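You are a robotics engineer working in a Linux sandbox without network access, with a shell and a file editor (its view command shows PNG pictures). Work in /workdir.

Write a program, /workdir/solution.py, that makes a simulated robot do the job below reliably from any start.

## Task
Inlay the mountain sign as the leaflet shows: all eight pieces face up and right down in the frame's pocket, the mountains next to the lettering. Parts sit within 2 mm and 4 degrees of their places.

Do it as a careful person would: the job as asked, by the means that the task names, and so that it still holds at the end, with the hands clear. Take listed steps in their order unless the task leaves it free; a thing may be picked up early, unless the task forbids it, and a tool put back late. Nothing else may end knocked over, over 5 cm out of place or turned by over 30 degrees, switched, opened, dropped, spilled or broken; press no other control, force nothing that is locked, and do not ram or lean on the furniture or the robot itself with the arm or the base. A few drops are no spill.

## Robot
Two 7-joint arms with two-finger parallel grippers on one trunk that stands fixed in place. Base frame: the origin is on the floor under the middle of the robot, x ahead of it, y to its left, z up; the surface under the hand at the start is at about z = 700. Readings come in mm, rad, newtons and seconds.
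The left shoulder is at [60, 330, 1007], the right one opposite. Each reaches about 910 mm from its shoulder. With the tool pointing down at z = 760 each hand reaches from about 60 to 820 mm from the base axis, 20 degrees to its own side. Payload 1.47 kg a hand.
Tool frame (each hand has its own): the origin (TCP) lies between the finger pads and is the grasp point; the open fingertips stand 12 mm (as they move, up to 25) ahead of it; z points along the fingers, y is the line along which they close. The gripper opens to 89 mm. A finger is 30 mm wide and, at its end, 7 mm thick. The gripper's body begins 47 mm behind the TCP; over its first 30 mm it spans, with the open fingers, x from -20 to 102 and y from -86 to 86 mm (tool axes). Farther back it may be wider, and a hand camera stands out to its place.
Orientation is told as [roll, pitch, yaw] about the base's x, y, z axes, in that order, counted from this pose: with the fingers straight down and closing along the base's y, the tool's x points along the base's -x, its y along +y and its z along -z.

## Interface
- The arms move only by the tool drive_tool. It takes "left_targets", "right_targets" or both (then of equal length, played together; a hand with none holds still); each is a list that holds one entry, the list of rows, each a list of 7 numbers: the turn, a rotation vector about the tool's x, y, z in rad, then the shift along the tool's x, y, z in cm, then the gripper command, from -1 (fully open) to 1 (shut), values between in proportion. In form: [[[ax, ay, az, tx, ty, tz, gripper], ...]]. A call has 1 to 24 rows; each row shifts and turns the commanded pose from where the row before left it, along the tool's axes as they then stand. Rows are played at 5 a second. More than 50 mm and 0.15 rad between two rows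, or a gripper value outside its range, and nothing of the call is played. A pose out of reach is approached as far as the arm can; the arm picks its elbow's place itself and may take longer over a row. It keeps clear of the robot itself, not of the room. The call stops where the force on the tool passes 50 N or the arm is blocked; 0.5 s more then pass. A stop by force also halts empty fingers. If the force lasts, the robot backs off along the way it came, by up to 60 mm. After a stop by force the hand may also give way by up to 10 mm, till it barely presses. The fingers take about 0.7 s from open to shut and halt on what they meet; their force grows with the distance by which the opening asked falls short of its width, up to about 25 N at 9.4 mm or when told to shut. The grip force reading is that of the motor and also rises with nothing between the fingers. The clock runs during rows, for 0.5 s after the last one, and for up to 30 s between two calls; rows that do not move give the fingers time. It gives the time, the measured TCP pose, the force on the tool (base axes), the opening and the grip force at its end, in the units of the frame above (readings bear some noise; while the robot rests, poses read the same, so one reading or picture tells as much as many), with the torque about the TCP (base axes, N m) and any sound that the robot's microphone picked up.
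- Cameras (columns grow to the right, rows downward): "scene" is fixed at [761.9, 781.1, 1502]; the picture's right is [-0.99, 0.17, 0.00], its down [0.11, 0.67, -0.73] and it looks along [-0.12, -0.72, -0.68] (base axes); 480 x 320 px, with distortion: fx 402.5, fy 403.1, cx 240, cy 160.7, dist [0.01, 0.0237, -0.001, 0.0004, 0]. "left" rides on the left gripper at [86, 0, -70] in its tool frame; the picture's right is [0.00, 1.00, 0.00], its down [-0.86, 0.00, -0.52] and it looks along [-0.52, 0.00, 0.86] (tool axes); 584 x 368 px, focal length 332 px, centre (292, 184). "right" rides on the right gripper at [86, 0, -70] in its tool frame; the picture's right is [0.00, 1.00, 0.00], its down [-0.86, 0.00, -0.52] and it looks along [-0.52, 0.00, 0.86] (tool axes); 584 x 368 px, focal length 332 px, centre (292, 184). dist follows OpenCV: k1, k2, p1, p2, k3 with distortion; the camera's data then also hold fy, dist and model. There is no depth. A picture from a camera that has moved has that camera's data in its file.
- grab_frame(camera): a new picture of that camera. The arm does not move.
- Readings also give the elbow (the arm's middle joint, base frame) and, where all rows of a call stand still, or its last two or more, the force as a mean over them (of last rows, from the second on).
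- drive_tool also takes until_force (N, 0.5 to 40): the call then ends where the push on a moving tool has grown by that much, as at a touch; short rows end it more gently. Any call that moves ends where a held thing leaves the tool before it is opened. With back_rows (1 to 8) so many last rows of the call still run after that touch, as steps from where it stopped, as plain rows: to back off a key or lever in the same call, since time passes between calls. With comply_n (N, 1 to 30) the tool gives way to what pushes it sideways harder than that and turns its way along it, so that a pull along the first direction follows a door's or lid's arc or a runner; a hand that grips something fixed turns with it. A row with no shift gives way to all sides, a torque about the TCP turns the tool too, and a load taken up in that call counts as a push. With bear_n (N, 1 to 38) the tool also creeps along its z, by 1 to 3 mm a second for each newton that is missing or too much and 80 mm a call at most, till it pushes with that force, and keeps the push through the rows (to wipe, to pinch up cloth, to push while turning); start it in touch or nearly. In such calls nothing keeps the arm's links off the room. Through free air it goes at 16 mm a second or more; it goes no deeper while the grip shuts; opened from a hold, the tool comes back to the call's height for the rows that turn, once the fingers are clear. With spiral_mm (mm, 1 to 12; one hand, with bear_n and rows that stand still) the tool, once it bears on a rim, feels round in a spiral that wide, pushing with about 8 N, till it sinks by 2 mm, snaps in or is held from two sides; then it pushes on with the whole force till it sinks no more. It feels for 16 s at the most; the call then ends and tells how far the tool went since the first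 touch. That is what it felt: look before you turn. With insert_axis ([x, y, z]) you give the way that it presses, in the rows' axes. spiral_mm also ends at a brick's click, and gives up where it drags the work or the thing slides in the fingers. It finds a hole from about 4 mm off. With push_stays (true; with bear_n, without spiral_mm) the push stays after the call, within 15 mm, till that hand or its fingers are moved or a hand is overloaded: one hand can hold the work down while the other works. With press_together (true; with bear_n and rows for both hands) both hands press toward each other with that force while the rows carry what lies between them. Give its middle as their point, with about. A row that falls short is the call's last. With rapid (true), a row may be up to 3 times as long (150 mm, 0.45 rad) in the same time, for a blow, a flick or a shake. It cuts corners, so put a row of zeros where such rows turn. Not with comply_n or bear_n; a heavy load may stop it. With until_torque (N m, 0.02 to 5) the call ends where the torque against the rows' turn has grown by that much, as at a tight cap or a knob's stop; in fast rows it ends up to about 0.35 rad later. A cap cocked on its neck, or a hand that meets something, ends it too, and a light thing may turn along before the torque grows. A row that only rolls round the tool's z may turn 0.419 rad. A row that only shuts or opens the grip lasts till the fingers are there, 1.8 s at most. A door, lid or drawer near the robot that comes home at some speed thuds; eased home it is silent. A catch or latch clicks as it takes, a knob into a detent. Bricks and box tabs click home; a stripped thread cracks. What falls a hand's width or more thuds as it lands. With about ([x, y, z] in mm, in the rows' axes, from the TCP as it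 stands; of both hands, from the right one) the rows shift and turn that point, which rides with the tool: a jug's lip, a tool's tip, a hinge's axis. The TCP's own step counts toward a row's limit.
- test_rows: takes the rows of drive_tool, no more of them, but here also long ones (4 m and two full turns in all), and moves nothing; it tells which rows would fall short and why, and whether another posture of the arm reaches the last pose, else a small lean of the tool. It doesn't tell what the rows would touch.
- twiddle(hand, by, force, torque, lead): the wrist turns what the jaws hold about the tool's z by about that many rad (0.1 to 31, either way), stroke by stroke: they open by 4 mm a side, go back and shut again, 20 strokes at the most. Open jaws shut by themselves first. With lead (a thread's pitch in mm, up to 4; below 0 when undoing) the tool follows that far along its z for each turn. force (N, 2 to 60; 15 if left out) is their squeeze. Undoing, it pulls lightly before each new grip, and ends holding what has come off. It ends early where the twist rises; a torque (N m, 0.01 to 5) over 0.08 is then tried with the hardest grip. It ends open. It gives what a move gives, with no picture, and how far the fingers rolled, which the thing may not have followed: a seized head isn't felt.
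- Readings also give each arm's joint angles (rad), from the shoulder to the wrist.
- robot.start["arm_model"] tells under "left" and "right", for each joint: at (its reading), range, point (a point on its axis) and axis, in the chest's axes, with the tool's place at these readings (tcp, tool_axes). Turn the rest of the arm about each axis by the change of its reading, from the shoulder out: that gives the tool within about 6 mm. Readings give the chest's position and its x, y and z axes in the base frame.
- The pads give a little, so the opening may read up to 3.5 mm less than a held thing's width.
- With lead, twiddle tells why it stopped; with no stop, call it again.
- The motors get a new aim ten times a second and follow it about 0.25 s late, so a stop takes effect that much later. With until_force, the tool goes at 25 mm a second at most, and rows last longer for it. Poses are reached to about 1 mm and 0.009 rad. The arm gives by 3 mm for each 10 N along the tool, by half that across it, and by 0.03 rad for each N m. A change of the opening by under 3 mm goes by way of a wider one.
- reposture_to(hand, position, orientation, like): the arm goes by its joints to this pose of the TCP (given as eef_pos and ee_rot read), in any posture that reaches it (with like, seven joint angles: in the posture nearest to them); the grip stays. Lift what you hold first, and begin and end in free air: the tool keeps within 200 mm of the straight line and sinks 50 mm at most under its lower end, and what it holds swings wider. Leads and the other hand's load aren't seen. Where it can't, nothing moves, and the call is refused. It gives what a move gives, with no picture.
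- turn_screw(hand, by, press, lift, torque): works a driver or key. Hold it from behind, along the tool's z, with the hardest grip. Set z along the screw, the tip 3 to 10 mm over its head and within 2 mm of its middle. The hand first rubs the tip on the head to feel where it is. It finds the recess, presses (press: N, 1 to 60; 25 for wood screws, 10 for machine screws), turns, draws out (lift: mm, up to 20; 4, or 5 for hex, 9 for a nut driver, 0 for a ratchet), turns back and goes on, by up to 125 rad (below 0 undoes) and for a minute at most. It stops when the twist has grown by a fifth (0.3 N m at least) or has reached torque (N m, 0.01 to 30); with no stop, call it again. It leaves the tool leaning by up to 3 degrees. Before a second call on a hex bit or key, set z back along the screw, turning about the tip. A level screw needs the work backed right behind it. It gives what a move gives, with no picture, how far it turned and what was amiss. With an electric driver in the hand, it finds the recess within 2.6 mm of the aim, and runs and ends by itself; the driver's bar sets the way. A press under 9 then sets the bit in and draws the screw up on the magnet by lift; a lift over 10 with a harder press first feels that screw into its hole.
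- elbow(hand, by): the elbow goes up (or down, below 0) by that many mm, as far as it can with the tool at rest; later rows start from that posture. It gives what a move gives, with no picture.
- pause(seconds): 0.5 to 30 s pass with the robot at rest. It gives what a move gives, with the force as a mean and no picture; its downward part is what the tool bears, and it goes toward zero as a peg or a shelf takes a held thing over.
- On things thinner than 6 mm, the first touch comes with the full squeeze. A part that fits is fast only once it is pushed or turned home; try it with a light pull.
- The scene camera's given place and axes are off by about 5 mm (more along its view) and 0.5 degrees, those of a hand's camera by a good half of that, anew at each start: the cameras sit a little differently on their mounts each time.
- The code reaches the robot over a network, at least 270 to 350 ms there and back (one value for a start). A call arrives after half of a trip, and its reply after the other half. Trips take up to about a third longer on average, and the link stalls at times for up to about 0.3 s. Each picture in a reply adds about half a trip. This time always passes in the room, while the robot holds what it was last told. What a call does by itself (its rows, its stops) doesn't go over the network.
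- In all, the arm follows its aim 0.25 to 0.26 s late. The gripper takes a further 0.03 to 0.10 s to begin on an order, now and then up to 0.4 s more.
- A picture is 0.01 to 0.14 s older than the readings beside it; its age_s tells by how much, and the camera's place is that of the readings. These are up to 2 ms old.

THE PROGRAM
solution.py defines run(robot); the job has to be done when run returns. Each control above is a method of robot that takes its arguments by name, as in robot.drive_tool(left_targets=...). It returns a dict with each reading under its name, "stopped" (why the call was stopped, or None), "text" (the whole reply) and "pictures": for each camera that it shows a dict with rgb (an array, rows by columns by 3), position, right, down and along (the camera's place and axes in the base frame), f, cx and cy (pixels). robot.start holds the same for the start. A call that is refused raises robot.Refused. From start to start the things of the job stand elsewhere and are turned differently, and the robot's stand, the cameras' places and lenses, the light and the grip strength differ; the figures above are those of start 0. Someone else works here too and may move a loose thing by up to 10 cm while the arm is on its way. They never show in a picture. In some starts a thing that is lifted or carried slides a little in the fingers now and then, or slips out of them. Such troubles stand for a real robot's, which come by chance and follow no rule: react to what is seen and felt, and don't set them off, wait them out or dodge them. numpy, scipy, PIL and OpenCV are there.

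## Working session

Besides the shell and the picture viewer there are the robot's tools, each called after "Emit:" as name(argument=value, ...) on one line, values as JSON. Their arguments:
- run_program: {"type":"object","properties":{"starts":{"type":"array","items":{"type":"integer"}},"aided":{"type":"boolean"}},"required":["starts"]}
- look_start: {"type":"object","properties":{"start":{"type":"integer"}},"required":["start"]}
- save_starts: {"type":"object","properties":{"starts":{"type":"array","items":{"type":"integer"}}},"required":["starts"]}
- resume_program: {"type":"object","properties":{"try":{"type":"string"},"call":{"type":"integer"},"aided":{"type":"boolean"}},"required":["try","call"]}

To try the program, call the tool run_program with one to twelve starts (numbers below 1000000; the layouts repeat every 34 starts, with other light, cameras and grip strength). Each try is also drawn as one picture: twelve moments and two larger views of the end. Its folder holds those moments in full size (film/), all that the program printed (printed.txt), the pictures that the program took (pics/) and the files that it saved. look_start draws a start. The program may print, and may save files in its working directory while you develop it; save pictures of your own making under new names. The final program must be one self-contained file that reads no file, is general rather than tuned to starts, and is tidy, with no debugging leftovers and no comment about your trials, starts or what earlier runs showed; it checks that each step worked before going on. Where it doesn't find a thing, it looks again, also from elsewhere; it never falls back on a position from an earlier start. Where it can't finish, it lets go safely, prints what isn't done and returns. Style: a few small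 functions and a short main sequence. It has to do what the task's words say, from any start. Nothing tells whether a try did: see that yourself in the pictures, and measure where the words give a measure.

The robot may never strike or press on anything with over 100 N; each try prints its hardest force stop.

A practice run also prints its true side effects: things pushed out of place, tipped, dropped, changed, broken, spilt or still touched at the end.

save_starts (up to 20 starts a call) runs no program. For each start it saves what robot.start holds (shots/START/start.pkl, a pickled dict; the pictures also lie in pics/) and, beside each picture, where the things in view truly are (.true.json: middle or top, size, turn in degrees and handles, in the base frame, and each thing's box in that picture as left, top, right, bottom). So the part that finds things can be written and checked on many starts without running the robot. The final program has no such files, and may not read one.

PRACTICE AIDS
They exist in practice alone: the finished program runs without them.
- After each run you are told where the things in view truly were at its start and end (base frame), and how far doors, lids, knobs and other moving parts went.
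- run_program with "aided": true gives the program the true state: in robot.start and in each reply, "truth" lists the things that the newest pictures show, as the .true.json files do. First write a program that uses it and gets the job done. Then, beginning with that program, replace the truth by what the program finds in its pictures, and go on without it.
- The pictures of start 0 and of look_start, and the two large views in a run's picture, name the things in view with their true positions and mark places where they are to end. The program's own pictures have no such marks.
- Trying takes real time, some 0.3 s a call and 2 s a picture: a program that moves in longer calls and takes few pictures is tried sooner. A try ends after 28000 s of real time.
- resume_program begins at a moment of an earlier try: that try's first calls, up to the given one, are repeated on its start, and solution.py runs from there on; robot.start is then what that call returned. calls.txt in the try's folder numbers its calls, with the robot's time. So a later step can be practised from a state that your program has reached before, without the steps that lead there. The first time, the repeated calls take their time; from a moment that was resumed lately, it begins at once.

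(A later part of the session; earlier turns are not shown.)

Emit:
run_program(starts=[10,21,15,16,18,19,20,23])

```text
start 10: the program ran to its end; ended at 862 s after 446 calls; force stops 0; side effects: none; picture: runs/021_start10/film.png
truly, at the start (base frame, mm): maple sign frame middle [662.0, 328.0, 710.0], turned -96.0 degrees; brown mountain piece middle [676.0, 178.0, 712.0], turned -88.0 degrees; blue sky piece middle [492.0, 213.0, 709.0], turned 71.0 degrees; red mountain piece middle [461.0, 495.0, 712.0], turned -92.0 degrees; blue sky piece middle [552.0, 484.0, 709.0], turned -72.0 degrees; brown mountain piece middle [508.0, 314.0, 712.0], turned -83.0 degrees; blue sky piece middle [642.0, 495.0, 709.0], turned -107.0 degrees; red mountain piece middle [763.0, 486.0, 712.0], turned -75.0 degrees; blue sky piece middle [485.0, 387.0, 709.0], turned -76.0 degrees; cast cap lifter middle [573.0, 631.0, 711.0], turned -76.0 degrees
truly, at the end (base frame, mm): maple sign frame middle [659.0, 328.0, 710.0], turned -96.0 degrees; brown mountain piece middle [659.0, 388.0, 725.0], turned -96.0 degrees; blue sky piece middle [690.0, 385.0, 722.0], turned -96.0 degrees; red mountain piece middle [655.0, 349.0, 725.0], turned -96.0 degrees; blue sky piece middle [693.0, 345.0, 722.0], turned -96.0 degrees; brown mountain piece middle [646.0, 310.0, 725.0], turned -96.0 degrees; blue sky piece middle [689.0, 305.0, 722.0], turned -96.0 degrees; red mountain piece middle [642.0, 270.0, 725.0], turned -96.0 degrees; blue sky piece middle [675.0, 265.0, 722.0], turned -96.0 degrees; wax tin lid middle [175.0, -695.0, 863.0], turned -80.0 degrees; wax tin middle [175.0, -695.0, 848.0], turned -80.0 degrees
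pped 39.80 39.70 <-0.1 -0.1 0.1 yaw 0.0 tilt 0.1,-0.1> [0.40 0.20 -0.40]
[410 795s]   watch blue sky piece 4 0.85 <0.6 -0.5 -0.0 yaw -0.0 tilt 0.0,0.1>
[411 799s]   at left <650.0 490.1 763.9 az 173.9 z -0.00,0.00> stretch 535 roll 0.37/0.42
[413 804s] laid <-0.9 2.3 -0.2 yaw 0.4 tilt -0.1,0.0>
[415 808s]   at left <653.1 492.9 790.0 az 174.4 z -0.00,0.00> stretch 541 roll 0.36/0.42
[415 808s] PLAN blue sky piece 4 left 1.06 39.70 57.70 <-2.1 6.5 39.2 az -90.0 z -0.00,0.21> None
[418 811s]   track blue sky piece 4 [0.57 0.98] <-0.8 3.2 -0.0 yaw -0.1 tilt -0.0,-0.0>
[423 821s] gripped 39.40 39.70 <0.3 0.0 -0.0 yaw 0.1 tilt -0.4,-0.1> [-0.30 -0.20 0.10]
[425 824s]   watch blue sky piece 4 0.56 <0.4 -0.2 -0.0 yaw -0.0 tilt 0.0,-0.1>
[425 824s]   slid? 0.63 8.41 <0.8 2.0 2.2 yaw 0.0 tilt 0.1,6.2>
[426 828s]   at left <696.8 258.0 786.0 az 174.0 z 0.21,-0.02> stretch 514 roll -0.01/0.04
[427 828s]   watch blue sky piece 4 0.76 <0.0 0.1 0.0 yaw -0.0 tilt -0.0,-0.1>
[427 828s]   track frame [0.77 0.77] <0.6 -1.2 -0.0 yaw -0.2 tilt -0.0,-0.0>
[431 833s]   watch blue sky piece 4 0.57 <0.2 0.0 0.0 yaw 0.0 tilt -0.0,-0.1>
[431 833s]   slid? 0.78 4.51 <0.3 0.9 2.7 yaw 0.0 tilt 0.0,-0.6>
[431 833s]   track frame [0.37 0.96] <0.2 -0.3 -0.0 yaw 0.1 tilt 0.0,-0.0>
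[435 839s] aimed <-1.1 -1.3 1.8 yaw 0.1 tilt -0.3,-0.1> 1.06 [1.30 -0.80 0.70] False
[436 841s] entered <-0.7 -1.3 0.5 yaw 0.0 tilt -0.4,-0.2> -0.23 [-0.30 -0.10 1.90] False
[437 842s] rested <-0.7 -1.3 0.4 yaw 0.0 tilt -0.4,-0.2> -0.33 [-0.60 -0.10 2.40] False
[441 851s] touched -0.29 [-0.60 0.40 1.00] stopped in row 12 (left hand): the force on the tool changed by as muc
[445 856s] frame [0.71 0.00] <657.9 327.4 699.5 yaw -96.3 tilt 0.0,0.0>
[445 856s] inspect brown mountain piece 1 0.92 0.94 <-0.4 0.4 0.0 yaw 0.0 tilt 0.0,-0.0>
[445 856s] inspect red mountain piece 2 0.65 0.92 <-0.4 0.4 0.0 yaw 0.2 tilt 0.0,-0.0>
[445 856s] inspect brown mountain piece 3 0.95 0.91 <-1.3 0.2 0.0 yaw -0.1 tilt 0.0,-0.0>
[445 856s] inspect red mountain piece 4 0.64 0.84 <-2.1 -0.8 -0.0 yaw 3.5 tilt -0.0,0.0>
[445 856s] inspect blue sky piece 1 0.63 0.91 <-0.3 0.1 0.0 yaw 0.1 tilt -0.0,-0.0>
[445 856s] inspect blue sky piece 2 0.62 0.94 <-0.3 -2.1 0.0 yaw -1.9 tilt 0.0,-0.0>
[445 856s] inspect blue sky piece 3 0.67 1.00 <-0.5 0.4 0.0 yaw 0.3 tilt -0.0,-0.0>
[445 856s] inspect blue sky piece 4 0.74 0.96 <0.3 -2.2 0.0 yaw 0.3 tilt 0.0,0.0>
[446 862s]   at left <310.0 346.9 1037.6 az -170.3 z 0.00,0.00> stretch 327 roll -0.10/-0.22

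start 21: the program ran to its end; ended at 588 s after 319 calls; force stops 0; side effects: none; picture: runs/021_start21/film.png
truly, at the start (base frame, mm): maple sign frame middle [454.0, 284.0, 710.0], turned -89.0 degrees; brown mountain piece middle [409.0, 113.0, 712.0], turned -107.0 degrees; blue sky piece middle [303.0, 108.0, 709.0], turned -79.0 degrees; red mountain piece middle [271.0, 444.0, 712.0], turned -109.0 degrees; blue sky piece middle [280.0, 521.0, 709.0], turned -83.0 degrees; brown mountain piece middle [302.0, 213.0, 712.0], turned -91.0 degrees; blue sky piece middle [362.0, 458.0, 709.0], turned -105.0 degrees; red mountain piece middle [480.0, 428.0, 712.0], turned -77.0 degrees; blue sky piece middle [291.0, 315.0, 709.0], turned -80.0 degrees; cast cap lifter middle [373.0, 581.0, 711.0], turned -76.0 degrees; leaflet middle [559.0, 695.0, 833.0], turned -92.0 degrees; cast cap lifter middle [393.0, 690.0, 711.0], turned -88.0 degrees
truly, at the end (base frame, mm): maple sign frame middle [452.0, 285.0, 710.0], turned -89.0 degrees; brown mountain piece middle [444.0, 345.0, 725.0], turned -89.0 degrees; blue sky piece middle [476.0, 345.0, 722.0], turned -89.0 degrees; red mountain piece middle [445.0, 305.0, 725.0], turned -89.0 degrees; blue sky piece middle [484.0, 306.0, 722.0], turned -89.0 degrees; brown mountain piece middle [442.0, 265.0, 725.0], turned -89.0 degrees; blue sky piece middle [484.0, 266.0, 722.0], turned -89.0 degrees; red mountain piece middle [442.0, 225.0, 725.0], turned -89.0 degrees; blue sky piece middle [477.0, 225.0, 722.0], turned -89.0 degrees; cast cap lifter middle [373.0, 581.0, 711.0], turned -76.0 degrees; hose cuff middle [390.0, -725.0, 859.0], turned -90.0 degrees
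88 528s] PLAN blue sky piece 4 right 1.07 39.70 57.70 <-2.1 7.6 38.5 az -90.0 z -0.00,0.14> None
  test: right hand would fall short: row 6, 7, 8, 9, 10, 11, 12, 13, 14 (row 6: the arm would meet the other arm; short by 4.0 mm and 0.0 rad; another posture of the arm reaches the last pose)
[289 528s] PLAN blue sky piece 4 right 1.35 39.70 57.70 <-2.1 6.5 39.2 az -90.0 z -0.00,0.21> None
[291 535s]   at right <292.1 315.5 798.1 az -170.2 z 0.20,0.04> stretch 587 roll 1.24/1.41
[292 535s]   track blue sky piece 4 [0.91] <-0.2 0.9 0.0 yaw 0.3 tilt 0.0,-0.0>
[296 544s] gripped 39.70 39.70 <-0.5 0.3 -0.0 yaw -0.2 tilt 0.0,0.1> [0.10 0.90 1.00]
[298 546s]   watch blue sky piece 4 0.52 <0.1 0.1 0.0 yaw -0.0 tilt -0.0,-0.3>
[298 546s]   slid? 0.90 3.50 <0.5 -0.6 0.2 yaw -0.1 tilt 0.1,-1.9>
[299 551s]   at right <493.8 219.7 785.2 az -178.4 z 0.21,0.00> stretch 593 roll 1.05/1.19
[300 551s]   watch blue sky piece 4 0.77 <-0.3 -0.3 0.0 yaw 0.0 tilt -0.0,0.1>
[300 551s]   track frame [1.00] <0.7 0.6 -0.0 yaw -0.0 tilt -0.0,-0.0>
[303 555s]   watch blue sky piece 4 0.76 <0.1 0.1 0.0 yaw 0.0 tilt -0.0,0.1>
[303 555s]   track frame [0.96] <-0.0 0.0 -0.0 yaw -0.1 tilt 0.0,-0.0>
[307 561s] aimed <-0.9 -0.1 1.6 yaw 0.0 tilt 0.3,0.0> 3.52 [-0.20 0.20 0.20] False
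[308 564s] entered <-1.4 0.0 -2.0 yaw 0.0 tilt -0.0,0.1> -0.09 [1.20 0.40 2.80] False
[309 565s] rested <-1.4 0.0 -2.0 yaw 0.0 tilt -0.0,0.1> -0.09 [0.10 0.80 2.30] False
[313 573s] touched 0.08 [-0.20 0.30 1.00] stopped in row 13 (right hand): the force on the tool changed by as mu
[316 580s]   at right <454.2 217.9 883.3 az 90.1 z -0.00,-0.00> stretch 612 roll 2.51/2.55
[317 580s] frame [0.76 0.00] <451.1 285.1 699.4 yaw -88.7 tilt -0.0,0.0>
[317 580s] inspect brown mountain piece 1 0.90 0.86 <-0.4 -0.3 0.0 yaw -0.1 tilt -0.0,-0.0>
[317 580s] inspect red mountain piece 2 0.72 0.92 <-0.6 -0.3 0.0 yaw 0.4 tilt -0.0,-0.0>
[317 580s] inspect brown mountain piece 3 0.88 0.90 <-0.7 -0.3 0.0 yaw 0.1 tilt -0.0,-0.0>
[317 580s] inspect red mountain piece 4 0.57 0.93 <-1.2 -0.3 -0.0 yaw 0.1 tilt -0.0,-0.0>
[317 580s] inspect blue sky piece 1 0.50 0.70 <-1.0 0.2 -0.0 yaw 0.1 tilt -0.0,-0.0>
[317 580s] inspect blue sky piece 2 0.46 0.92 <0.5 0.6 0.0 yaw 0.4 tilt -0.0,0.0>
[317 580s] inspect blue sky piece 3 0.57 0.90 <0.1 0.6 -0.0 yaw -2.9 tilt 0.0,-0.0>
[317 580s] inspect blue sky piece 4 0.44 0.94 <0.2 0.0 0.0 yaw -0.6 tilt -0.0,0.0>
[318 586s]   at right <310.4 -346.5 1039.9 az 30.2 z 0.00,-0.00> stretch 329 roll 2.55/2.78

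start 15: the program ran to its end; ended at 1449 s after 724 calls; force stops 0; side effects: sign hill on the floor; picture: runs/021_start15/film.png
truly, at the start (base frame, mm): maple sign frame middle [589.0, -93.0, 710.0], turned -134.0 degrees; brown mountain piece middle [495.0, -245.0, 712.0], turned -154.0 degrees; blue sky piece middle [411.0, -138.0, 709.0], turned -140.0 degrees; red mountain piece middle [574.0, 116.0, 712.0], turned -153.0 degrees; blue sky piece middle [629.0, 164.0, 709.0], turned -125.0 degrees; brown mountain piece middle [455.0, 5.0, 712.0], turned -161.0 degrees; blue sky piece middle [690.0, 60.0, 709.0], turned -163.0 degrees; red mountain piece middle [734.0, -25.0, 712.0], turned -131.0 degrees; blue sky piece middle [521.0, 52.0, 709.0], turned -153.0 degrees; cast cap lifter middle [745.0, 147.0, 711.0], turned -121.0 degrees
truly, at the end (base frame, mm): maple sign frame middle [589.0, -93.0, 710.0], turned -134.0 degrees; brown mountain piece middle [627.0, -46.0, 725.0], turned -134.0 degrees; blue sky piece middle [411.0, -138.0, 709.0], turned -140.0 degrees; red mountain piece middle [1199.0, -83.0, 12.0], turned -20.0 degrees; blue sky piece middle [629.0, 164.0, 709.0], turned -125.0 degrees; brown mountain piece middle [455.0, 5.0, 712.0], turned -161.0 degrees; blue sky piece middle [690.0, 60.0, 709.0], turned -163.0 degrees; red mountain piece middle [734.0, -25.0, 712.0], turned -131.0 degrees; blue sky piece middle [521.0, 52.0, 709.0], turned -153.0 degrees
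truly, parts that move: sanding disc turns from 0 (shut) to 360 (open) degrees: 0 at the start, 0 to 0 on the way, 0 at the end
w -134.5 tilt -0.0,-0.0>
[706 1401s]     rank 0.32 0.59 <723.0 -16.2 699.2 yaw 48.6 tilt 0.0,0.0>
[706 1401s]     rank 0.30 0.53 <722.5 -12.0 699.2 yaw -130.9 tilt 0.0,0.0>
[706 1401s] located red mountain piece 2 0.42 0.33 <594.7 -67.5 712.2 yaw -134.5 tilt -0.0,-0.0> <-1.1 -1.3 -0.0 yaw -0.4 tilt 0.0,-0.0>
[708 1407s]   at right <757.7 -71.3 895.5 az -135.2 z 0.40,0.40> stretch 562 roll -0.85/-1.06
[712 1415s]   at right <704.8 -32.8 882.4 az -0.1 z 0.15,0.00> stretch 610 roll -2.66/-2.70
[713 1415s]     rank 1.15 0.64 <879.8 71.5 742.3 az 143.1 z 0.40,0.64>
[713 1415s]     rank 1.10 0.60 <880.2 71.5 741.7 az 143.5 z 0.41,0.66>
[713 1415s]     rank 1.10 0.59 <880.7 71.9 741.9 az 142.5 z 0.38,0.63>
[713 1415s]     rank 0.98 0.62 <890.8 107.1 730.4 az 165.1 z 0.57,-0.81>
[713 1415s] located red mountain piece 2 1.15 0.64 <879.8 71.5 742.3 az 143.1 z 0.40,0.64> <-299.3 106.6 30.1 az -82.7 z -0.74,-0.16>
[713 1415s] found blue sky piece 3 0.85 <692.2 56.7 699.2 yaw -163.3 tilt -0.0,-0.0>
[713 1415s] found red mountain piece 4 0.77 <729.3 -17.6 699.2 yaw -130.5 tilt -0.0,-0.0>
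[715 1426s]   at right <639.1 98.4 903.8 az -104.8 z 0.10,0.37> stretch 587 roll -0.93/-1.02
[718 1432s]   at right <557.9 133.5 881.6 az -15.2 z 0.15,-0.04> stretch 596 roll -2.03/-2.07
[722 1435s]     rank 0.99 0.65 <733.3 -22.6 699.2 yaw -130.4 tilt -0.0,0.0>
[722 1435s]     rank 0.99 0.65 <733.3 -22.6 699.2 yaw -130.4 tilt -0.0,0.0>
[722 1435s]     rank 0.66 0.33 <595.5 -70.3 712.2 yaw -134.6 tilt -0.0,-0.0>
[722 1435s] located red mountain piece 2 0.99 0.65 <733.3 -22.6 699.2 yaw -130.4 tilt -0.0,0.0> <-129.8 67.0 -13.0 yaw 3.7 tilt 0.0,0.0>
[722 1435s] found blue sky piece 4 0.97 <522.7 43.7 699.2 yaw -153.5 tilt 0.0,0.0>
[722 1435s] found blue sky piece 2 0.93 <633.0 158.6 699.2 yaw -125.2 tilt -0.0,0.0>
[722 1435s] found blue sky piece 3 0.93 <692.3 56.1 699.2 yaw -163.5 tilt -0.0,0.0>
[722 1435s] found red mountain piece 4 0.84 <729.9 -18.3 699.2 yaw -130.6 tilt 0.0,0.0>
Looking again: the red mountain piece 2 is not in sight.
Giving up: too many tries.
[723 1448s]   at right <310.0 -348.3 1039.6 az -29.5 z 0.00,-0.00> stretch 329 roll -2.70/-2.44
Not done: the red mountain piece 2 is not inlaid.
Not done: the brown mountain piece 3 is not inlaid.
Not done: the red mountain piece 4 is not inlaid.
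Not done: the blue sky piece 1 is not inlaid.
Not done: the blue sky piece 2 is not inlaid.
Not done: the blue sky piece 3 is not inlaid.
Not done: the blue sky piece 4 is not inlaid.

start 16: the program ran to its end; ended at 906 s after 487 calls; force stops 0; side effects: none; picture: runs/021_start16/film.png
truly, at the start (base frame, mm): maple sign frame middle [637.0, -174.0, 710.0], turned -134.0 degrees; brown mountain piece middle [535.0, -290.0, 712.0], turned -135.0 degrees; blue sky piece middle [445.0, -202.0, 709.0], turned 2.0 degrees; red mountain piece middle [583.0, 75.0, 712.0], turned -149.0 degrees; blue sky piece middle [688.0, 162.0, 709.0], turned -158.0 degrees; brown mountain piece middle [471.0, -70.0, 712.0], turned -134.0 degrees; blue sky piece middle [689.0, 20.0, 709.0], turned -130.0 degrees; red mountain piece middle [798.0, -108.0, 712.0], turned -132.0 degrees; blue sky piece middle [514.0, 11.0, 709.0], turned -138.0 degrees
truly, at the end (base frame, mm): maple sign frame middle [594.0, -121.0, 710.0], turned -135.0 degrees; brown mountain piece middle [632.0, -74.0, 725.0], turned -134.0 degrees; blue sky piece middle [655.0, -96.0, 722.0], turned -135.0 degrees; red mountain piece middle [604.0, -102.0, 725.0], turned -134.0 degrees; blue sky piece middle [631.0, -129.0, 722.0], turned -135.0 degrees; brown mountain piece middle [574.0, -127.0, 725.0], turned -134.0 degrees; blue sky piece middle [604.0, -158.0, 722.0], turned -135.0 degrees; red mountain piece middle [546.0, -156.0, 725.0], turned -134.0 degrees; blue sky piece middle [570.0, -180.0, 722.0], turned -134.0 degrees
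0.0>
[450 839s] aimed <1.0 -1.6 2.4 yaw -0.1 tilt 0.2,-0.2> 4.48 [2.30 -0.40 0.10] False
[451 841s] entered <0.4 -1.5 -1.6 yaw -0.0 tilt 0.0,-0.2> 0.48 [-0.30 -1.10 2.90] False
[452 842s] rested <0.4 -1.5 -1.6 yaw -0.0 tilt 0.0,-0.2> 0.48 [0.10 -1.30 4.30] False
[456 851s] touched 0.18 [0.20 -0.80 0.80] stopped in row 11 (right hand): the force on the tool changed by as mu
[457 853s] PLAN blue sky piece 4 right 0.00 39.70 57.70 <-2.1 9.5 36.6 az 90.0 z 0.00,0.00> None
[459 856s]   at right <524.1 -2.6 795.5 az -48.1 z -0.00,0.00> stretch 493 roll -1.69/-1.46
[461 858s]   track blue sky piece 4 [0.97] <-0.2 0.9 0.0 yaw -0.3 tilt -0.0,0.0>
[466 868s] gripped 39.50 39.70 <-0.2 0.3 -0.3 yaw -0.3 tilt -0.2,-0.0> [0.20 -0.90 -0.40]
[468 870s]   watch blue sky piece 4 0.75 <0.0 0.2 0.1 yaw 0.1 tilt 0.0,0.2>
[468 870s]   slid? 0.82 1.49 <-0.0 0.1 0.0 yaw 0.7 tilt 0.2,0.9>
[469 874s]   at right <582.8 -198.5 783.6 az -44.2 z -0.01,0.01> stretch 465 roll -2.13/-2.03
[470 874s]   watch blue sky piece 4 0.84 <-0.1 0.0 0.1 yaw 0.1 tilt -0.0,-0.1>
[470 874s]   track frame [1.00] <1.1 -1.3 -0.0 yaw -0.3 tilt 0.0,0.0>
[475 881s]   watch blue sky piece 4 0.85 <-0.0 -0.2 0.1 yaw 0.0 tilt -0.0,0.3>
[475 881s]   track frame [1.00] <0.4 -0.3 -0.0 yaw -0.2 tilt -0.0,-0.0>
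[476 884s] aimed <-0.5 -0.9 2.3 yaw 0.3 tilt 0.1,0.2> 4.19 [0.10 -2.30 0.60] False
[477 887s] entered <-1.4 -0.5 -1.6 yaw 0.4 tilt -0.1,0.2> 0.29 [-1.90 -2.00 5.00] False
[478 888s] rested <-1.4 -0.5 -1.6 yaw 0.4 tilt 0.0,0.2> 0.29 [-1.50 -1.90 2.60] False
[482 895s] touched -0.02 [-0.20 -0.30 0.70] stopped in row 12 (right hand): the force on the tool changed by as mu
[486 900s] frame [0.74] <594.2 -121.3 699.3 yaw -134.7 tilt -0.0,-0.0>
[486 900s] inspect brown mountain piece 1 0.50 0.90 <-0.8 0.0 0.0 yaw 0.7 tilt -0.0,-0.0>
[486 900s] inspect red mountain piece 2 0.75 0.90 <-0.6 -0.2 0.0 yaw 0.3 tilt 0.0,0.0>
[486 900s] inspect brown mountain piece 3 0.73 0.89 <-1.1 -0.3 0.0 yaw 1.4 tilt 0.0,0.0>
[486 900s] inspect red mountain piece 4 0.69 0.89 <-1.0 -0.2 0.0 yaw -0.1 tilt 0.0,-0.0>
[486 900s] inspect blue sky piece 1 0.61 0.78 <-0.7 0.3 0.0 yaw -0.3 tilt -0.0,-0.0>
[486 900s] inspect blue sky piece 2 0.55 0.85 <0.1 0.4 -0.0 yaw 4.3 tilt -0.0,-0.0>
[486 900s] inspect blue sky piece 3 0.62 0.84 <-0.7 2.9 0.0 yaw -1.7 tilt 0.0,-0.0>
[486 900s] inspect blue sky piece 4 0.62 0.83 <-0.4 -0.1 0.0 yaw 0.6 tilt 0.0,-0.0>
[487 905s]   at right <309.9 -345.3 1040.4 az -79.9 z 0.00,0.00> stretch 330 roll -1.81/-1.80

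start 18: the program ran to its end; ended at 840 s after 420 calls; force stops 0; side effects: none; picture: runs/021_start18/film.png
truly, at the start (base frame, mm): maple sign frame middle [667.0, -61.0, 710.0], turned -119.0 degrees; brown mountain piece middle [526.0, -154.0, 712.0], turned -133.0 degrees; blue sky piece middle [452.0, -35.0, 709.0], turned 120.0 degrees; red mountain piece middle [637.0, 192.0, 712.0], turned -128.0 degrees; blue sky piece middle [743.0, 278.0, 709.0], turned -125.0 degrees; brown mountain piece middle [524.0, 30.0, 712.0], turned -145.0 degrees; blue sky piece middle [743.0, 108.0, 709.0], turned -135.0 degrees; red mountain piece middle [819.0, 35.0, 712.0], turned -109.0 degrees; blue sky piece middle [594.0, 127.0, 709.0], turned -166.0 degrees; cast cap lifter middle [816.0, 218.0, 711.0], turned -121.0 degrees
truly, at the end (base frame, mm): maple sign frame middle [667.0, -61.0, 710.0], turned -119.0 degrees; brown mountain piece middle [690.0, -5.0, 725.0], turned -119.0 degrees; blue sky piece middle [718.0, -20.0, 722.0], turned -119.0 degrees; red mountain piece middle [671.0, -40.0, 725.0], turned -119.0 degrees; blue sky piece middle [706.0, -59.0, 722.0], turned -119.0 degrees; brown mountain piece middle [649.0, -73.0, 725.0], turned -119.0 degrees; blue sky piece middle [686.0, -93.0, 722.0], turned -119.0 degrees; red mountain piece middle [630.0, -108.0, 725.0], turned -119.0 degrees; blue sky piece middle [660.0, -124.0, 722.0], turned -119.0 degrees
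 -0.9 2.1 yaw -0.0 tilt -0.0,0.0> 4.33 [4.20 -0.90 0.10] False
[382 769s] entered <-0.9 -0.8 -2.4 yaw 0.1 tilt -0.0,-0.0> -0.19 [-0.30 -2.80 3.40] False
[383 770s] rested <-0.9 -0.9 -2.4 yaw -0.0 tilt -0.0,0.0> -0.17 [1.90 -3.50 2.20] False
[387 778s] touched -0.32 [-0.90 0.00 0.00] stopped in row 13 (right hand): the force on the tool changed by as mu
[388 780s] PLAN blue sky piece 4 right 1.58 39.70 57.70 <-2.1 8.6 37.6 az -90.0 z -0.00,0.07> None
[391 789s]   at right <596.3 117.0 796.8 az 104.3 z 0.01,-0.07> stretch 631 roll 2.06/1.94
[392 789s]   track blue sky piece 4 [0.94] <0.1 1.1 -0.0 yaw 0.0 tilt 0.0,-0.0>
[397 799s] gripped 39.70 39.70 <0.1 0.4 0.0 yaw -0.0 tilt 0.1,0.3> [0.20 0.20 0.80]
[399 801s]   watch blue sky piece 4 0.61 <0.4 -0.3 0.1 yaw -0.0 tilt -0.0,-0.4>
[399 801s]   slid? 0.90 2.42 <0.7 -1.4 -0.5 yaw -0.1 tilt 0.1,-1.6>
[400 805s]   at right <677.1 -137.8 782.7 az 151.7 z 0.07,-0.03> stretch 557 roll 0.85/0.72
[401 805s]   watch blue sky piece 4 0.78 <0.0 -0.5 0.0 yaw -0.0 tilt -0.0,-0.2>
[401 805s]   track frame [0.74 0.74] <0.0 -0.3 0.0 yaw 0.0 tilt -0.0,-0.0>
[407 813s]   watch blue sky piece 4 0.75 <0.0 -0.1 0.0 yaw -0.0 tilt -0.0,0.0>
[407 813s]   track frame [0.69 0.69] <-0.1 -0.1 0.0 yaw -0.2 tilt -0.0,0.0>
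[408 816s] aimed <-0.2 -0.8 2.3 yaw 0.0 tilt -0.0,0.2> 4.18 [0.50 -2.00 0.40] False
[409 818s] entered <-1.0 -0.8 -2.1 yaw 0.0 tilt -0.1,0.2> -0.22 [-1.60 -3.00 2.80] False
[410 819s] rested <-1.0 -0.8 -2.1 yaw 0.0 tilt -0.1,0.2> -0.22 [-0.80 -2.40 2.30] False
[414 828s] touched -0.13 [0.10 0.60 1.10] stopped in row 13 (right hand): the force on the tool changed by as mu
[418 833s] frame [0.77 0.00] <667.0 -60.4 699.6 yaw -118.6 tilt 0.0,-0.0>
[418 833s] inspect brown mountain piece 1 0.90 0.89 <-0.4 0.0 0.0 yaw -0.0 tilt -0.0,-0.0>
[418 833s] inspect red mountain piece 2 0.92 0.93 <-0.8 0.1 0.0 yaw 0.2 tilt -0.0,-0.0>
[418 833s] inspect brown mountain piece 3 0.72 0.91 <-1.2 -0.2 0.0 yaw 0.8 tilt -0.0,-0.0>
[418 833s] inspect red mountain piece 4 0.94 0.93 <-1.5 -0.2 0.0 yaw -0.1 tilt -0.0,-0.0>
[418 833s] inspect blue sky piece 1 0.70 0.89 <-0.3 0.0 0.0 yaw -1.4 tilt -0.0,-0.0>
[418 833s] inspect blue sky piece 2 0.58 0.95 <-0.2 -1.4 -0.0 yaw 1.2 tilt -0.0,0.0>
[418 833s] inspect blue sky piece 3 0.49 0.96 <-0.4 -1.7 0.0 yaw 0.4 tilt -0.0,0.0>
[418 833s] inspect blue sky piece 4 0.71 0.98 <-1.3 0.3 0.0 yaw -0.7 tilt -0.0,-0.0>
[419 838s]   at right <307.9 -350.4 1039.4 az 100.1 z -0.00,-0.00> stretch 328 roll 1.32/1.64

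start 19: the program ran to its end; ended at 717 s after 380 calls; force stops 0; side effects: none; picture: runs/021_start19/film.png
truly, at the start (base frame, mm): maple sign frame middle [588.0, -105.0, 710.0], turned -132.0 degrees; brown mountain piece middle [507.0, -255.0, 712.0], turned -16.0 degrees; blue sky piece middle [357.0, -103.0, 709.0], turned -154.0 degrees; red mountain piece middle [571.0, 109.0, 712.0], turned -155.0 degrees; blue sky piece middle [662.0, 199.0, 709.0], turned 70.0 degrees; brown mountain piece middle [424.0, -42.0, 712.0], turned -150.0 degrees; blue sky piece middle [703.0, 20.0, 709.0], turned -86.0 degrees; red mountain piece middle [757.0, -60.0, 712.0], turned -132.0 degrees; blue sky piece middle [493.0, 20.0, 709.0], turned -125.0 degrees; cast cap lifter middle [745.0, 147.0, 711.0], turned -121.0 degrees
truly, at the end (base frame, mm): maple sign frame middle [588.0, -105.0, 710.0], turned -132.0 degrees; brown mountain piece middle [623.0, -56.0, 725.0], turned -132.0 degrees; blue sky piece middle [646.0, -77.0, 722.0], turned -132.0 degrees; red mountain piece middle [597.0, -86.0, 725.0], turned -132.0 degrees; blue sky piece middle [625.0, -111.0, 722.0], turned -132.0 degrees; brown mountain piece middle [567.0, -113.0, 725.0], turned -132.0 degrees; blue sky piece middle [599.0, -141.0, 722.0], turned -132.0 degrees; red mountain piece middle [541.0, -143.0, 725.0], turned -131.0 degrees; blue sky piece middle [567.0, -166.0, 722.0], turned -131.0 degrees
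-0.8 -2.7 yaw -0.2 tilt 0.3,0.2> -0.15 [1.60 -2.20 1.80] False
[342 648s] touched -0.69 [-0.50 0.20 -0.20] stopped in row 13 (right hand): the force on the tool changed by as mu
[343 650s] PLAN blue sky piece 4 right 0.00 39.70 57.70 <-2.1 9.5 36.6 az -90.0 z 0.00,0.00> None
[346 657s]   at right <508.2 9.8 794.6 az 145.1 z -0.00,-0.00> stretch 489 roll 1.26/0.99
[348 658s]   track blue sky piece 4 [0.84] <-0.2 -0.3 -0.0 yaw -0.2 tilt -0.0,-0.0>
[353 668s] gripped 39.40 39.70 <0.3 0.4 0.3 yaw -0.0 tilt 0.2,0.2> [-0.10 0.00 0.80]
[355 670s]   watch blue sky piece 4 0.61 <0.3 -0.5 0.0 yaw 0.0 tilt -0.0,-0.2>
[355 670s]   slid? 0.88 2.27 <0.6 -2.4 -1.3 yaw 0.1 tilt -0.1,-1.4>
[356 674s]   at right <578.6 -183.0 781.5 az 138.5 z 0.01,0.00> stretch 462 roll 1.00/0.77
[358 676s]   watch blue sky piece 4 0.70 <-0.0 -0.4 0.0 yaw -0.0 tilt -0.0,-0.5>
[358 676s]   slid? 0.88 1.44 <0.1 -1.4 -0.6 yaw 0.0 tilt -0.1,-1.4>
[358 676s]   track frame [0.81] <0.0 -0.6 -0.0 yaw -0.0 tilt -0.0,-0.0>
[362 681s]   watch blue sky piece 4 0.88 <0.0 -0.3 0.0 yaw -0.0 tilt -0.0,-0.4>
[362 681s]   track frame [0.88] <0.1 0.3 -0.0 yaw 0.0 tilt -0.0,-0.0>
[364 685s] aimed <-0.9 -0.4 1.7 yaw -0.1 tilt 0.3,-0.2> 3.24 [0.80 -2.80 -0.50] False
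[365 687s] entered <-0.9 -0.3 -2.4 yaw 0.0 tilt 0.2,-0.3> -0.83 [0.00 -0.20 2.80] False
[366 688s] rested <-1.0 -0.3 -2.4 yaw 0.0 tilt 0.1,-0.2> -0.84 [-1.00 -0.80 3.20] False
[370 695s] touched -0.69 [-0.50 -0.70 -0.10] stopped in row 13 (right hand): the force on the tool changed by as mu
[374 700s] frame [0.73 0.00] <587.3 -105.2 700.1 yaw -131.5 tilt -0.0,0.0>
[374 700s] inspect brown mountain piece 1 0.61 0.87 <-1.3 0.5 -0.0 yaw 0.7 tilt -0.0,-0.0>
[374 700s] inspect red mountain piece 2 0.96 0.91 <-0.7 0.3 -0.0 yaw -0.1 tilt 0.0,0.0>
[374 700s] inspect brown mountain piece 3 0.80 0.91 <-0.4 0.3 -0.0 yaw -0.7 tilt 0.0,0.0>
[374 700s] inspect red mountain piece 4 0.69 0.91 <-1.4 -0.0 0.0 yaw -0.2 tilt -0.0,-0.0>
[374 700s] inspect blue sky piece 1 0.71 0.92 <-0.6 -0.3 0.0 yaw 0.3 tilt -0.0,-0.0>
[374 700s] inspect blue sky piece 2 0.71 0.95 <-0.4 -2.1 -0.0 yaw 0.4 tilt -0.0,0.0>
[374 700s] inspect blue sky piece 3 0.34 1.00 <0.5 -0.4 -0.0 yaw 0.6 tilt 0.0,0.0>
[374 700s] inspect blue sky piece 4 0.58 0.99 <-0.9 0.4 0.0 yaw 0.0 tilt 0.0,-0.0>
[376 707s] touched -0.79 [0.00 -1.00 0.20] stopped in row 13 (right hand): the force on the tool changed by as mu
[379 716s]   at right <311.2 -347.0 1041.3 az 140.4 z -0.00,-0.00> stretch 332 roll 0.62/0.84

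start 20: the program ran to its end; ended at 826 s after 419 calls; force stops 0; side effects: none; picture: runs/021_start20/film.png
truly, at the start (base frame, mm): maple sign frame middle [620.0, -132.0, 710.0], turned -140.0 degrees; brown mountain piece middle [503.0, -272.0, 712.0], turned -132.0 degrees; blue sky piece middle [432.0, -184.0, 709.0], turned -155.0 degrees; red mountain piece middle [618.0, 82.0, 712.0], turned -126.0 degrees; blue sky piece middle [694.0, 154.0, 709.0], turned -129.0 degrees; brown mountain piece middle [461.0, -41.0, 712.0], turned 135.0 degrees; blue sky piece middle [696.0, 35.0, 709.0], turned -145.0 degrees; red mountain piece middle [795.0, -69.0, 712.0], turned -111.0 degrees; blue sky piece middle [565.0, 25.0, 709.0], turned -129.0 degrees
truly, at the end (base frame, mm): maple sign frame middle [619.0, -130.0, 710.0], turned -140.0 degrees; brown mountain piece middle [661.0, -86.0, 725.0], turned -140.0 degrees; blue sky piece middle [681.0, -110.0, 722.0], turned -140.0 degrees; red mountain piece middle [631.0, -111.0, 725.0], turned -140.0 degrees; blue sky piece middle [655.0, -141.0, 722.0], turned -140.0 degrees; brown mountain piece middle [597.0, -134.0, 725.0], turned -140.0 degrees; blue sky piece middle [625.0, -166.0, 722.0], turned -140.0 degrees; red mountain piece middle [567.0, -160.0, 725.0], turned -140.0 degrees; blue sky piece middle [590.0, -186.0, 722.0], turned -140.0 degrees
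-0.6 -1.3 2.0 yaw 0.2 tilt -0.4,0.1> 4.89 [-0.50 -0.30 0.50] False
[385 766s] entered <-0.3 -1.1 -2.9 yaw 0.2 tilt -0.0,-0.1> -0.05 [-1.30 -0.20 3.90] False
[386 766s] rested <-0.3 -1.1 -2.9 yaw 0.2 tilt -0.0,-0.1> -0.05 [-1.60 -0.50 2.70] False
[390 774s] touched -0.26 [-0.30 -0.50 1.00] stopped in row 12 (right hand): the force on the tool changed by as mu
[391 776s] PLAN blue sky piece 4 right 0.00 39.70 57.70 <-2.1 9.5 36.6 az 90.0 z 0.00,0.00> None
[393 779s]   at right <576.1 7.7 796.8 az -35.4 z -0.00,-0.01> stretch 544 roll -1.94/-1.74
[395 781s]   track blue sky piece 4 [0.93] <0.2 0.4 -0.0 yaw -0.0 tilt 0.0,0.0>
[399 790s] gripped 39.70 39.70 <0.1 0.4 0.3 yaw -0.2 tilt -0.0,-0.1> [0.00 -0.30 -0.10]
[401 792s]   watch blue sky piece 4 0.94 <-0.1 0.2 0.1 yaw 0.0 tilt -0.0,0.3>
[402 796s]   at right <597.9 -206.5 781.2 az -49.7 z -0.00,0.00> stretch 477 roll -2.06/-1.97
[403 796s]   watch blue sky piece 4 0.58 <-0.6 -0.5 -0.0 yaw -0.0 tilt 0.0,0.2>
[403 796s]   slid? 0.90 5.79 <0.2 0.7 -2.0 yaw 0.2 tilt 0.1,4.4>
[403 796s]   track frame [0.93] <0.3 0.1 0.0 yaw 0.0 tilt -0.0,-0.0>
[407 802s]   watch blue sky piece 4 0.93 <-0.0 0.0 0.0 yaw 0.0 tilt -0.0,-0.0>
[407 802s]   track frame [1.00] <0.1 0.1 0.0 yaw 0.1 tilt 0.0,0.0>
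[408 804s] aimed <-0.6 0.1 2.6 yaw -0.2 tilt -0.2,-0.3> 4.07 [0.00 -0.30 0.50] False
[409 807s] entered <-0.6 -0.2 -1.8 yaw -0.1 tilt -0.3,-0.2> -0.21 [-1.00 -0.20 1.30] False
[410 808s] rested <-0.6 -0.2 -1.8 yaw -0.1 tilt -0.3,-0.2> -0.21 [-1.70 -1.20 2.50] False
[414 815s] touched -0.46 [-0.60 0.10 0.50] stopped in row 12 (right hand): the force on the tool changed by as mu
[418 820s] frame [0.77 0.00] <619.1 -129.2 699.6 yaw -139.8 tilt -0.0,-0.0>
[418 820s] inspect brown mountain piece 1 0.54 0.90 <-0.7 -0.2 0.0 yaw 0.6 tilt -0.0,0.0>
[418 820s] inspect red mountain piece 2 0.58 0.91 <-0.5 -0.2 0.0 yaw -0.3 tilt -0.0,0.0>
[418 820s] inspect brown mountain piece 3 0.57 0.90 <-1.2 -0.7 0.0 yaw 0.3 tilt -0.0,0.0>
[418 820s] inspect red mountain piece 4 0.59 0.90 <0.0 -0.4 -0.0 yaw -0.7 tilt 0.0,-0.0>
[418 820s] inspect blue sky piece 1 0.64 0.76 <-0.6 -0.0 0.0 yaw -0.3 tilt -0.0,-0.0>
[418 820s] inspect blue sky piece 2 0.64 0.84 <0.4 0.7 -0.0 yaw 3.7 tilt -0.0,-0.0>
[418 820s] inspect blue sky piece 3 0.71 0.83 <-0.9 0.0 -0.0 yaw -0.0 tilt -0.0,-0.0>
[418 820s] inspect blue sky piece 4 0.60 0.83 <-0.9 0.7 -0.0 yaw -0.2 tilt 0.0,-0.0>
[419 826s]   at right <310.1 -346.4 1040.4 az -80.1 z 0.00,-0.00> stretch 329 roll -1.81/-1.80

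start 23: the program ran to its end; ended at 679 s after 360 calls; force stops 0; side effects: none; picture: runs/021_start23/film.png
truly, at the start (base frame, mm): maple sign frame middle [574.0, -90.0, 710.0], turned -130.0 degrees; brown mountain piece middle [459.0, -192.0, 712.0], turned -110.0 degrees; blue sky piece middle [353.0, -100.0, 709.0], turned -151.0 degrees; red mountain piece middle [544.0, 130.0, 712.0], turned -150.0 degrees; blue sky piece middle [627.0, 223.0, 709.0], turned -132.0 degrees; brown mountain piece middle [443.0, 0.0, 712.0], turned -114.0 degrees; blue sky piece middle [639.0, 86.0, 709.0], turned -11.0 degrees; red mountain piece middle [707.0, -13.0, 712.0], turned -131.0 degrees; blue sky piece middle [467.0, 79.0, 709.0], turned -132.0 degrees; cast cap lifter middle [710.0, 182.0, 711.0], turned -121.0 degrees
truly, at the end (base frame, mm): maple sign frame middle [574.0, -90.0, 710.0], turned -130.0 degrees; brown mountain piece middle [608.0, -40.0, 725.0], turned -130.0 degrees; blue sky piece middle [632.0, -60.0, 722.0], turned -130.0 degrees; red mountain piece middle [582.0, -70.0, 725.0], turned -130.0 degrees; blue sky piece middle [612.0, -95.0, 722.0], turned -130.0 degrees; brown mountain piece middle [554.0, -98.0, 725.0], turned -130.0 degrees; blue sky piece middle [586.0, -125.0, 722.0], turned -130.0 degrees; red mountain piece middle [528.0, -128.0, 725.0], turned -130.0 degrees; blue sky piece middle [554.0, -151.0, 722.0], turned -130.0 degrees
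ed -0.35 [-1.00 0.80 0.60] stopped in row 13 (left hand): the force on the tool changed by as muc
[327 620s] PLAN blue sky piece 4 left 0.47 39.70 57.70 <-2.1 8.6 37.6 az -90.0 z -0.00,0.07> None
[329 624s]   at left <475.8 70.0 796.7 az 138.0 z 0.05,-0.05> stretch 398 roll 0.20/0.12
[330 624s]   track blue sky piece 4 [0.67 0.67] <-0.6 0.5 0.0 yaw -0.1 tilt -0.0,-0.0>
[334 632s] gripped 39.40 39.70 <-0.8 -0.5 -0.4 yaw -0.0 tilt 0.1,0.1> [0.10 0.50 0.60]
[336 634s]   watch blue sky piece 4 0.59 <-0.6 -0.5 0.1 yaw 0.0 tilt -0.0,-0.3>
[336 634s]   slid? 0.74 7.15 <-0.6 1.2 1.6 yaw 0.1 tilt -0.1,4.8>
[337 639s]   at left <566.0 -168.6 782.4 az 139.9 z -0.01,0.00> stretch 636 roll -0.08/-0.13
[338 639s]   watch blue sky piece 4 0.48 <-0.1 -0.1 0.0 yaw 0.0 tilt -0.0,-0.1>
[338 639s]   slid? 0.55 3.32 <-0.1 -0.5 0.2 yaw -0.0 tilt 0.0,-1.8>
[338 639s]   track frame [0.72 0.38] <-0.1 -0.2 -0.0 yaw -0.1 tilt -0.0,-0.0>
[342 644s]   watch blue sky piece 4 0.60 <0.1 -0.1 -0.0 yaw 0.0 tilt 0.0,-0.0>
[342 644s]   slid? 0.52 3.74 <-0.0 -0.5 0.3 yaw -0.1 tilt -0.0,-1.9>
[342 644s]   track frame [0.62 0.62] <-0.0 0.3 -0.0 yaw 0.0 tilt 0.0,-0.0>
[346 650s] aimed <-1.6 0.5 3.1 yaw -0.1 tilt -0.0,0.1> 3.98 [-0.60 -3.20 -0.60] False
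[347 652s] entered <-1.4 0.1 -0.9 yaw -0.1 tilt -0.1,0.1> -0.01 [-0.80 -1.60 1.10] False
[348 654s] rested <-1.4 0.1 -0.9 yaw -0.1 tilt -0.1,0.1> -0.01 [-0.60 -3.20 0.90] False
[352 661s] touched -0.05 [-0.10 0.20 0.60] stopped in row 13 (left hand): the force on the tool changed by as muc
[356 666s] frame [0.68 0.00] <572.4 -89.1 699.6 yaw -130.5 tilt 0.0,0.0>
[356 666s] inspect brown mountain piece 1 0.38 0.91 <-0.8 0.8 0.0 yaw -2.8 tilt 0.0,-0.0>
[356 666s] inspect red mountain piece 2 0.92 0.92 <-0.9 1.3 -0.0 yaw -0.2 tilt -0.0,-0.0>
[356 666s] inspect brown mountain piece 3 0.68 0.91 <-1.4 1.0 -0.0 yaw 0.6 tilt 0.0,0.0>
[356 666s] inspect red mountain piece 4 1.00 0.86 <-2.0 0.4 -0.0 yaw 2.2 tilt -0.0,-0.0>
[356 666s] inspect blue sky piece 1 0.71 0.90 <-0.7 0.5 0.0 yaw 0.3 tilt -0.0,-0.0>
[356 666s] inspect blue sky piece 2 0.65 0.95 <-1.0 -0.9 0.0 yaw 2.2 tilt -0.0,0.0>
[356 666s] inspect blue sky piece 3 0.74 0.96 <-0.3 -1.2 0.0 yaw 0.5 tilt -0.0,0.0>
[356 666s] inspect blue sky piece 4 0.69 0.96 <-1.1 1.3 0.0 yaw -0.1 tilt -0.0,-0.0>
[358 673s] touched -0.35 [0.70 -0.10 0.60] stopped in row 13 (left hand): the force on the tool changed by as muc
[360 679s]   at left <310.5 345.2 1042.8 az -160.2 z -0.01,0.01> stretch 333 roll -0.29/-0.44
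```

```bash
cd /workdir && cut -c1-200 runs/021_start15/printed.txt | sed -n 10,75p; for s in 10 21 16 18 19 20 23; do echo "=== $s"; grep -n -E "Looking again|TIGHT|nudge|STOP" runs/021_start$s/printed.txt | cut -c1-150; done
```

```text
[74 95s] frame [0.87 0.00 0.00 0.82 0.00 0.00 0.89 0.00 0.00] <585.0 -96.5 701.7 yaw -134.0 tilt -0.0,0.0>
[76 119s]   at right <596.0 -97.9 864.9 az 165.0 z 0.19,-0.05> stretch 480 roll 0.83/0.90
[79 123s]   at right <583.6 -156.1 850.4 az 90.1 z -0.00,0.15> stretch 474 roll 1.71/1.73
[83 127s] mount 0.90 <588.8 -93.2 700.0 yaw -134.1 tilt -0.0,-0.0>
[85 134s] touched -0.77 [0.10 -0.80 0.30] stopped in row 14 (right hand): the force on the tool changed by as mu
[86 136s] calibrated right 0.90 <-3.3 -0.7 3.9 yaw 0.1 tilt -0.2,0.0> <588.8 -93.1 699.2 yaw -134.1 tilt -0.0,-0.0>
[86 136s] found blue sky piece 3 0.89 <692.4 56.7 699.2 yaw -163.7 tilt -0.0,0.0>
[86 136s] found blue sky piece 4 0.83 <522.3 44.8 699.2 yaw -153.5 tilt -0.0,-0.0>
[86 136s] found brown mountain piece 3 0.80 <452.1 9.2 699.2 yaw -160.7 tilt -0.0,-0.0>
[86 136s] found brown mountain piece 1 0.77 <488.6 -238.1 699.2 yaw -154.2 tilt -0.0,-0.0>
[86 136s] found blue sky piece 2 0.75 <633.2 158.8 699.2 yaw -124.2 tilt 0.0,-0.0>
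[86 136s] found blue sky piece 1 0.73 <418.7 -142.9 699.2 yaw -140.5 tilt 0.0,-0.0>
[86 136s] found red mountain piece 4 0.72 <729.5 -17.4 699.2 yaw -129.9 tilt 0.0,0.0>
[86 136s] PLAN brown mountain piece 1 right 0.00 39.70 57.70 <-2.6 -9.9 42.6 az 90.0 z 0.00,0.00> None
[89 167s]   at right <487.5 -229.0 801.7 az -64.1 z 0.01,0.00> stretch 364 roll -1.79/-1.58
[91 168s]   track brown mountain piece 1 [0.80] <-0.4 0.3 0.0 yaw 0.0 tilt -0.0,0.0>
[96 178s] gripped 39.60 39.70 <-0.5 -0.2 0.6 yaw -0.0 tilt -0.2,0.0> [-0.40 0.10 -0.60]
[98 180s]   watch brown mountain piece 1 0.73 <0.4 0.5 0.1 yaw -0.0 tilt -0.0,0.2>
[98 180s]   slid? 0.85 1.43 <0.5 1.6 -0.4 yaw -0.1 tilt 0.0,0.6>
[99 184s]   at right <610.5 -34.8 787.3 az -44.3 z -0.00,0.00> stretch 550 roll -1.88/-1.56
[101 185s]   watch brown mountain piece 1 0.63 <0.1 0.3 0.0 yaw 0.0 tilt -0.0,0.4>
[101 185s]   slid? 0.88 1.86 <0.4 1.0 -0.1 yaw 0.0 tilt -0.0,1.2>
[101 185s]   track frame [0.77 0.77] <0.4 0.6 -0.0 yaw 0.1 tilt -0.0,0.0>
[107 193s]   watch brown mountain piece 1 0.81 <-0.0 0.0 0.0 yaw 0.0 tilt -0.0,0.1>
[107 193s]   track frame [0.78 0.78] <-0.1 0.4 -0.0 yaw 0.0 tilt -0.0,0.0>
[111 198s] aimed <0.8 1.1 1.0 yaw -0.1 tilt -0.1,-0.2> 6.05 [-0.10 0.30 -0.70] False
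[112 201s] entered <0.4 1.2 -5.6 yaw -0.1 tilt -0.1,-0.2> -0.55 [0.10 0.00 -0.50] False
[113 203s] rested <-0.3 -0.3 -4.6 yaw -0.1 tilt -0.1,-0.2> 0.46 [1.20 -1.40 -1.10] False
[117 211s] touched 0.17 [-0.10 0.30 0.30] stopped in row 12 (right hand): the force on the tool changed by as mu
Looking again: the red mountain piece 2 has not been seen yet.
[120 216s]   at right <510.8 -11.6 957.4 az -44.7 z 0.00,0.00> stretch 515 roll -1.75/-1.65
[121 216s] frame [0.88 0.00 0.00] <589.1 -93.7 699.2 yaw -134.2 tilt 0.0,-0.0>
[123 221s]   at right <597.7 -71.2 903.0 az -105.3 z 0.05,0.19> stretch 509 roll -1.01/-0.93
[126 226s]   at right <515.7 -48.4 882.3 az -30.0 z 0.14,-0.07> stretch 457 roll -1.90/-1.79
[130 229s]     rank 1.99 0.76 <572.2 123.0 699.2 yaw -152.8 tilt -0.0,-0.0>
[130 229s]     rank 1.55 0.46 <566.3 128.6 699.2 yaw 26.0 tilt 0.0,-0.0>
[130 229s]     rank 0.43 0.22 <595.8 -68.5 712.2 yaw -133.9 tilt 0.0,-0.0>
[130 229s] located red mountain piece 2 1.99 0.76 <572.2 123.0 699.2 yaw -152.8 tilt -0.0,-0.0> <-122.1 -150.5 -13.0 yaw -18.7 tilt -0.0,0.0>
[130 229s] found blue sky piece 3 0.94 <692.5 56.5 699.2 yaw -163.2 tilt -0.0,0.0>
[130 229s] found brown mountain piece 3 0.88 <452.0 9.1 699.2 yaw -160.7 tilt 0.0,-0.0>
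[130 229s] found blue sky piece 4 0.85 <522.3 44.3 699.2 yaw -153.4 tilt -0.0,-0.0>
[130 229s] found blue sky piece 2 0.82 <632.2 159.6 699.2 yaw -124.2 tilt -0.0,0.0>
[130 229s] found blue sky piece 1 0.80 <419.3 -143.4 699.2 yaw -140.2 tilt 0.0,-0.0>
[130 229s] PLAN red mountain piece 2 right 0.00 39.70 57.70 <1.5 0.0 42.6 az 90.0 z 0.00,0.00> None
[132 240s]   at right <570.1 121.1 801.1 az -62.9 z 0.00,-0.00> stretch 606 roll -1.32/-1.21
[133 240s]   track red mountain piece 2 [0.88] <0.4 1.0 0.0 yaw -0.2 tilt -0.0,-0.0>
[139 251s] gripped 0.10 39.70 <0.1 -0.8 0.6 yaw -0.1 tilt -0.1,0.4> [0.30 -0.20 -0.50]
[141 255s]   at right <570.9 121.3 800.4 az -62.9 z 0.01,-0.00> stretch 606 roll -1.32/-1.21
Looking again: the fingers missed the red mountain piece 2.
[143 258s]   at right <561.5 14.7 958.9 az -75.0 z 0.00,0.00> stretch 567 roll -1.23/-1.16
[144 258s] frame [0.93 0.00 0.00] <588.8 -93.7 699.2 yaw -134.2 tilt 0.0,-0.0>
[149 267s]   at right <490.5 147.6 883.3 az -15.1 z 0.14,-0.04> stretch 563 roll -1.93/-1.78
[153 270s]     rank 1.02 0.75 <733.5 -23.1 699.2 yaw -130.9 tilt -0.0,0.0>
[153 270s]     rank 1.02 0.75 <733.5 -23.1 699.2 yaw -130.9 tilt -0.0,0.0>
[153 270s]     rank 0.50 0.23 <595.4 -68.7 712.2 yaw -135.3 tilt 0.0,-0.0>
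[153 270s] located red mountain piece 2 1.02 0.75 <733.5 -23.1 699.2 yaw -130.9 tilt -0.0,0.0> <-130.0 66.9 -13.0 yaw 3.4 tilt -0.0,0.0>
[153 270s] found blue sky piece 2 0.96 <633.0 158.4 699.2 yaw -125.1 tilt -0.0,0.0>
[153 270s] found brown mountain piece 3 0.95 <452.6 8.3 699.2 yaw -160.5 tilt -0.0,-0.0>
[153 270s] found blue sky piece 3 0.89 <692.3 56.2 699.2 yaw -162.9 tilt -0.0,0.0>
[153 270s] found blue sky piece 4 0.83 <522.7 43.8 699.2 yaw -153.2 tilt -0.0,0.0>
[153 270s] found red mountain piece 4 0.82 <730.2 -18.1 699.2 yaw -130.2 tilt -0.0,-0.0>
[155 282s]   at right <599.5 -68.3 901.7 az -104.8 z 0.05,0.19> stretch 512 roll -1.02/-0.96
[158 287s]   at right <514.6 -48.5 882.1 az -30.0 z 0.13,-0.07> stretch 457 roll -1.90/-1.81
[162 290s]     rank 0.66 0.56 <732.7 -22.0 699.2 yaw -130.3 tilt 0.0,0.0>
[162 290s]     rank 0.58 0.22 <595.5 -68.9 712.2 yaw -134.0 tilt 0.0,-0.0>
[162 290s]     rank 0.22 0.36 <723.2 -19.0 699.2 yaw 101.3 tilt -0.0,0.0>
=== 10
22:Looking again: the brown mountain piece 1 has not been seen yet.
41:Looking again: the fingers missed the brown mountain piece 1.
84:Looking again: the red mountain piece 2 has not been seen yet.
=== 21
=== 16
15:Looking again: the frame does not feel as high as it looks.
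48:  STOP stopped in row 12 (right hand): the held thing left the tool; the commanded pose is now the measured one
50:Looking again: the brown mountain piece 1 slipped out of the fingers.
85:  STOP stopped in row 5 (right hand): the held thing left the tool; the commanded pose is now the measured one
87:Looking again: the red mountain piece 2 slipped out of the fingers.
=== 18
50:  STOP stopped in row 8 (left hand): the held thing left the tool; the commanded pose is now the measured one
51:Looking again: the red mountain piece 2 slipped out of the fingers.
178:  STOP stopped in row 9 (right hand): the held thing left the tool; the commanded pose is now the measured one
180:Looking again: the blue sky piece 3 slipped out of the fingers.
=== 19
150:Looking again: the fingers missed the blue sky piece 3.
=== 20
41:  STOP stopped in row 1 (right hand): the held thing left the tool; the commanded pose is now the measured one
43:Looking again: the fingers missed the red mountain piece 2.
62:Looking again: the red mountain piece 2 sits badly in the fingers.
91:Looking again: the brown mountain piece 3 is not where it was.
=== 23
70:Looking again: the red mountain piece 4 has not been seen yet.
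130:  STOP stopped in row 8 (left hand): the held thing left the tool; the commanded pose is now the measured one
131:Looking again: the blue sky piece 2 slipped out of the fingers.
```

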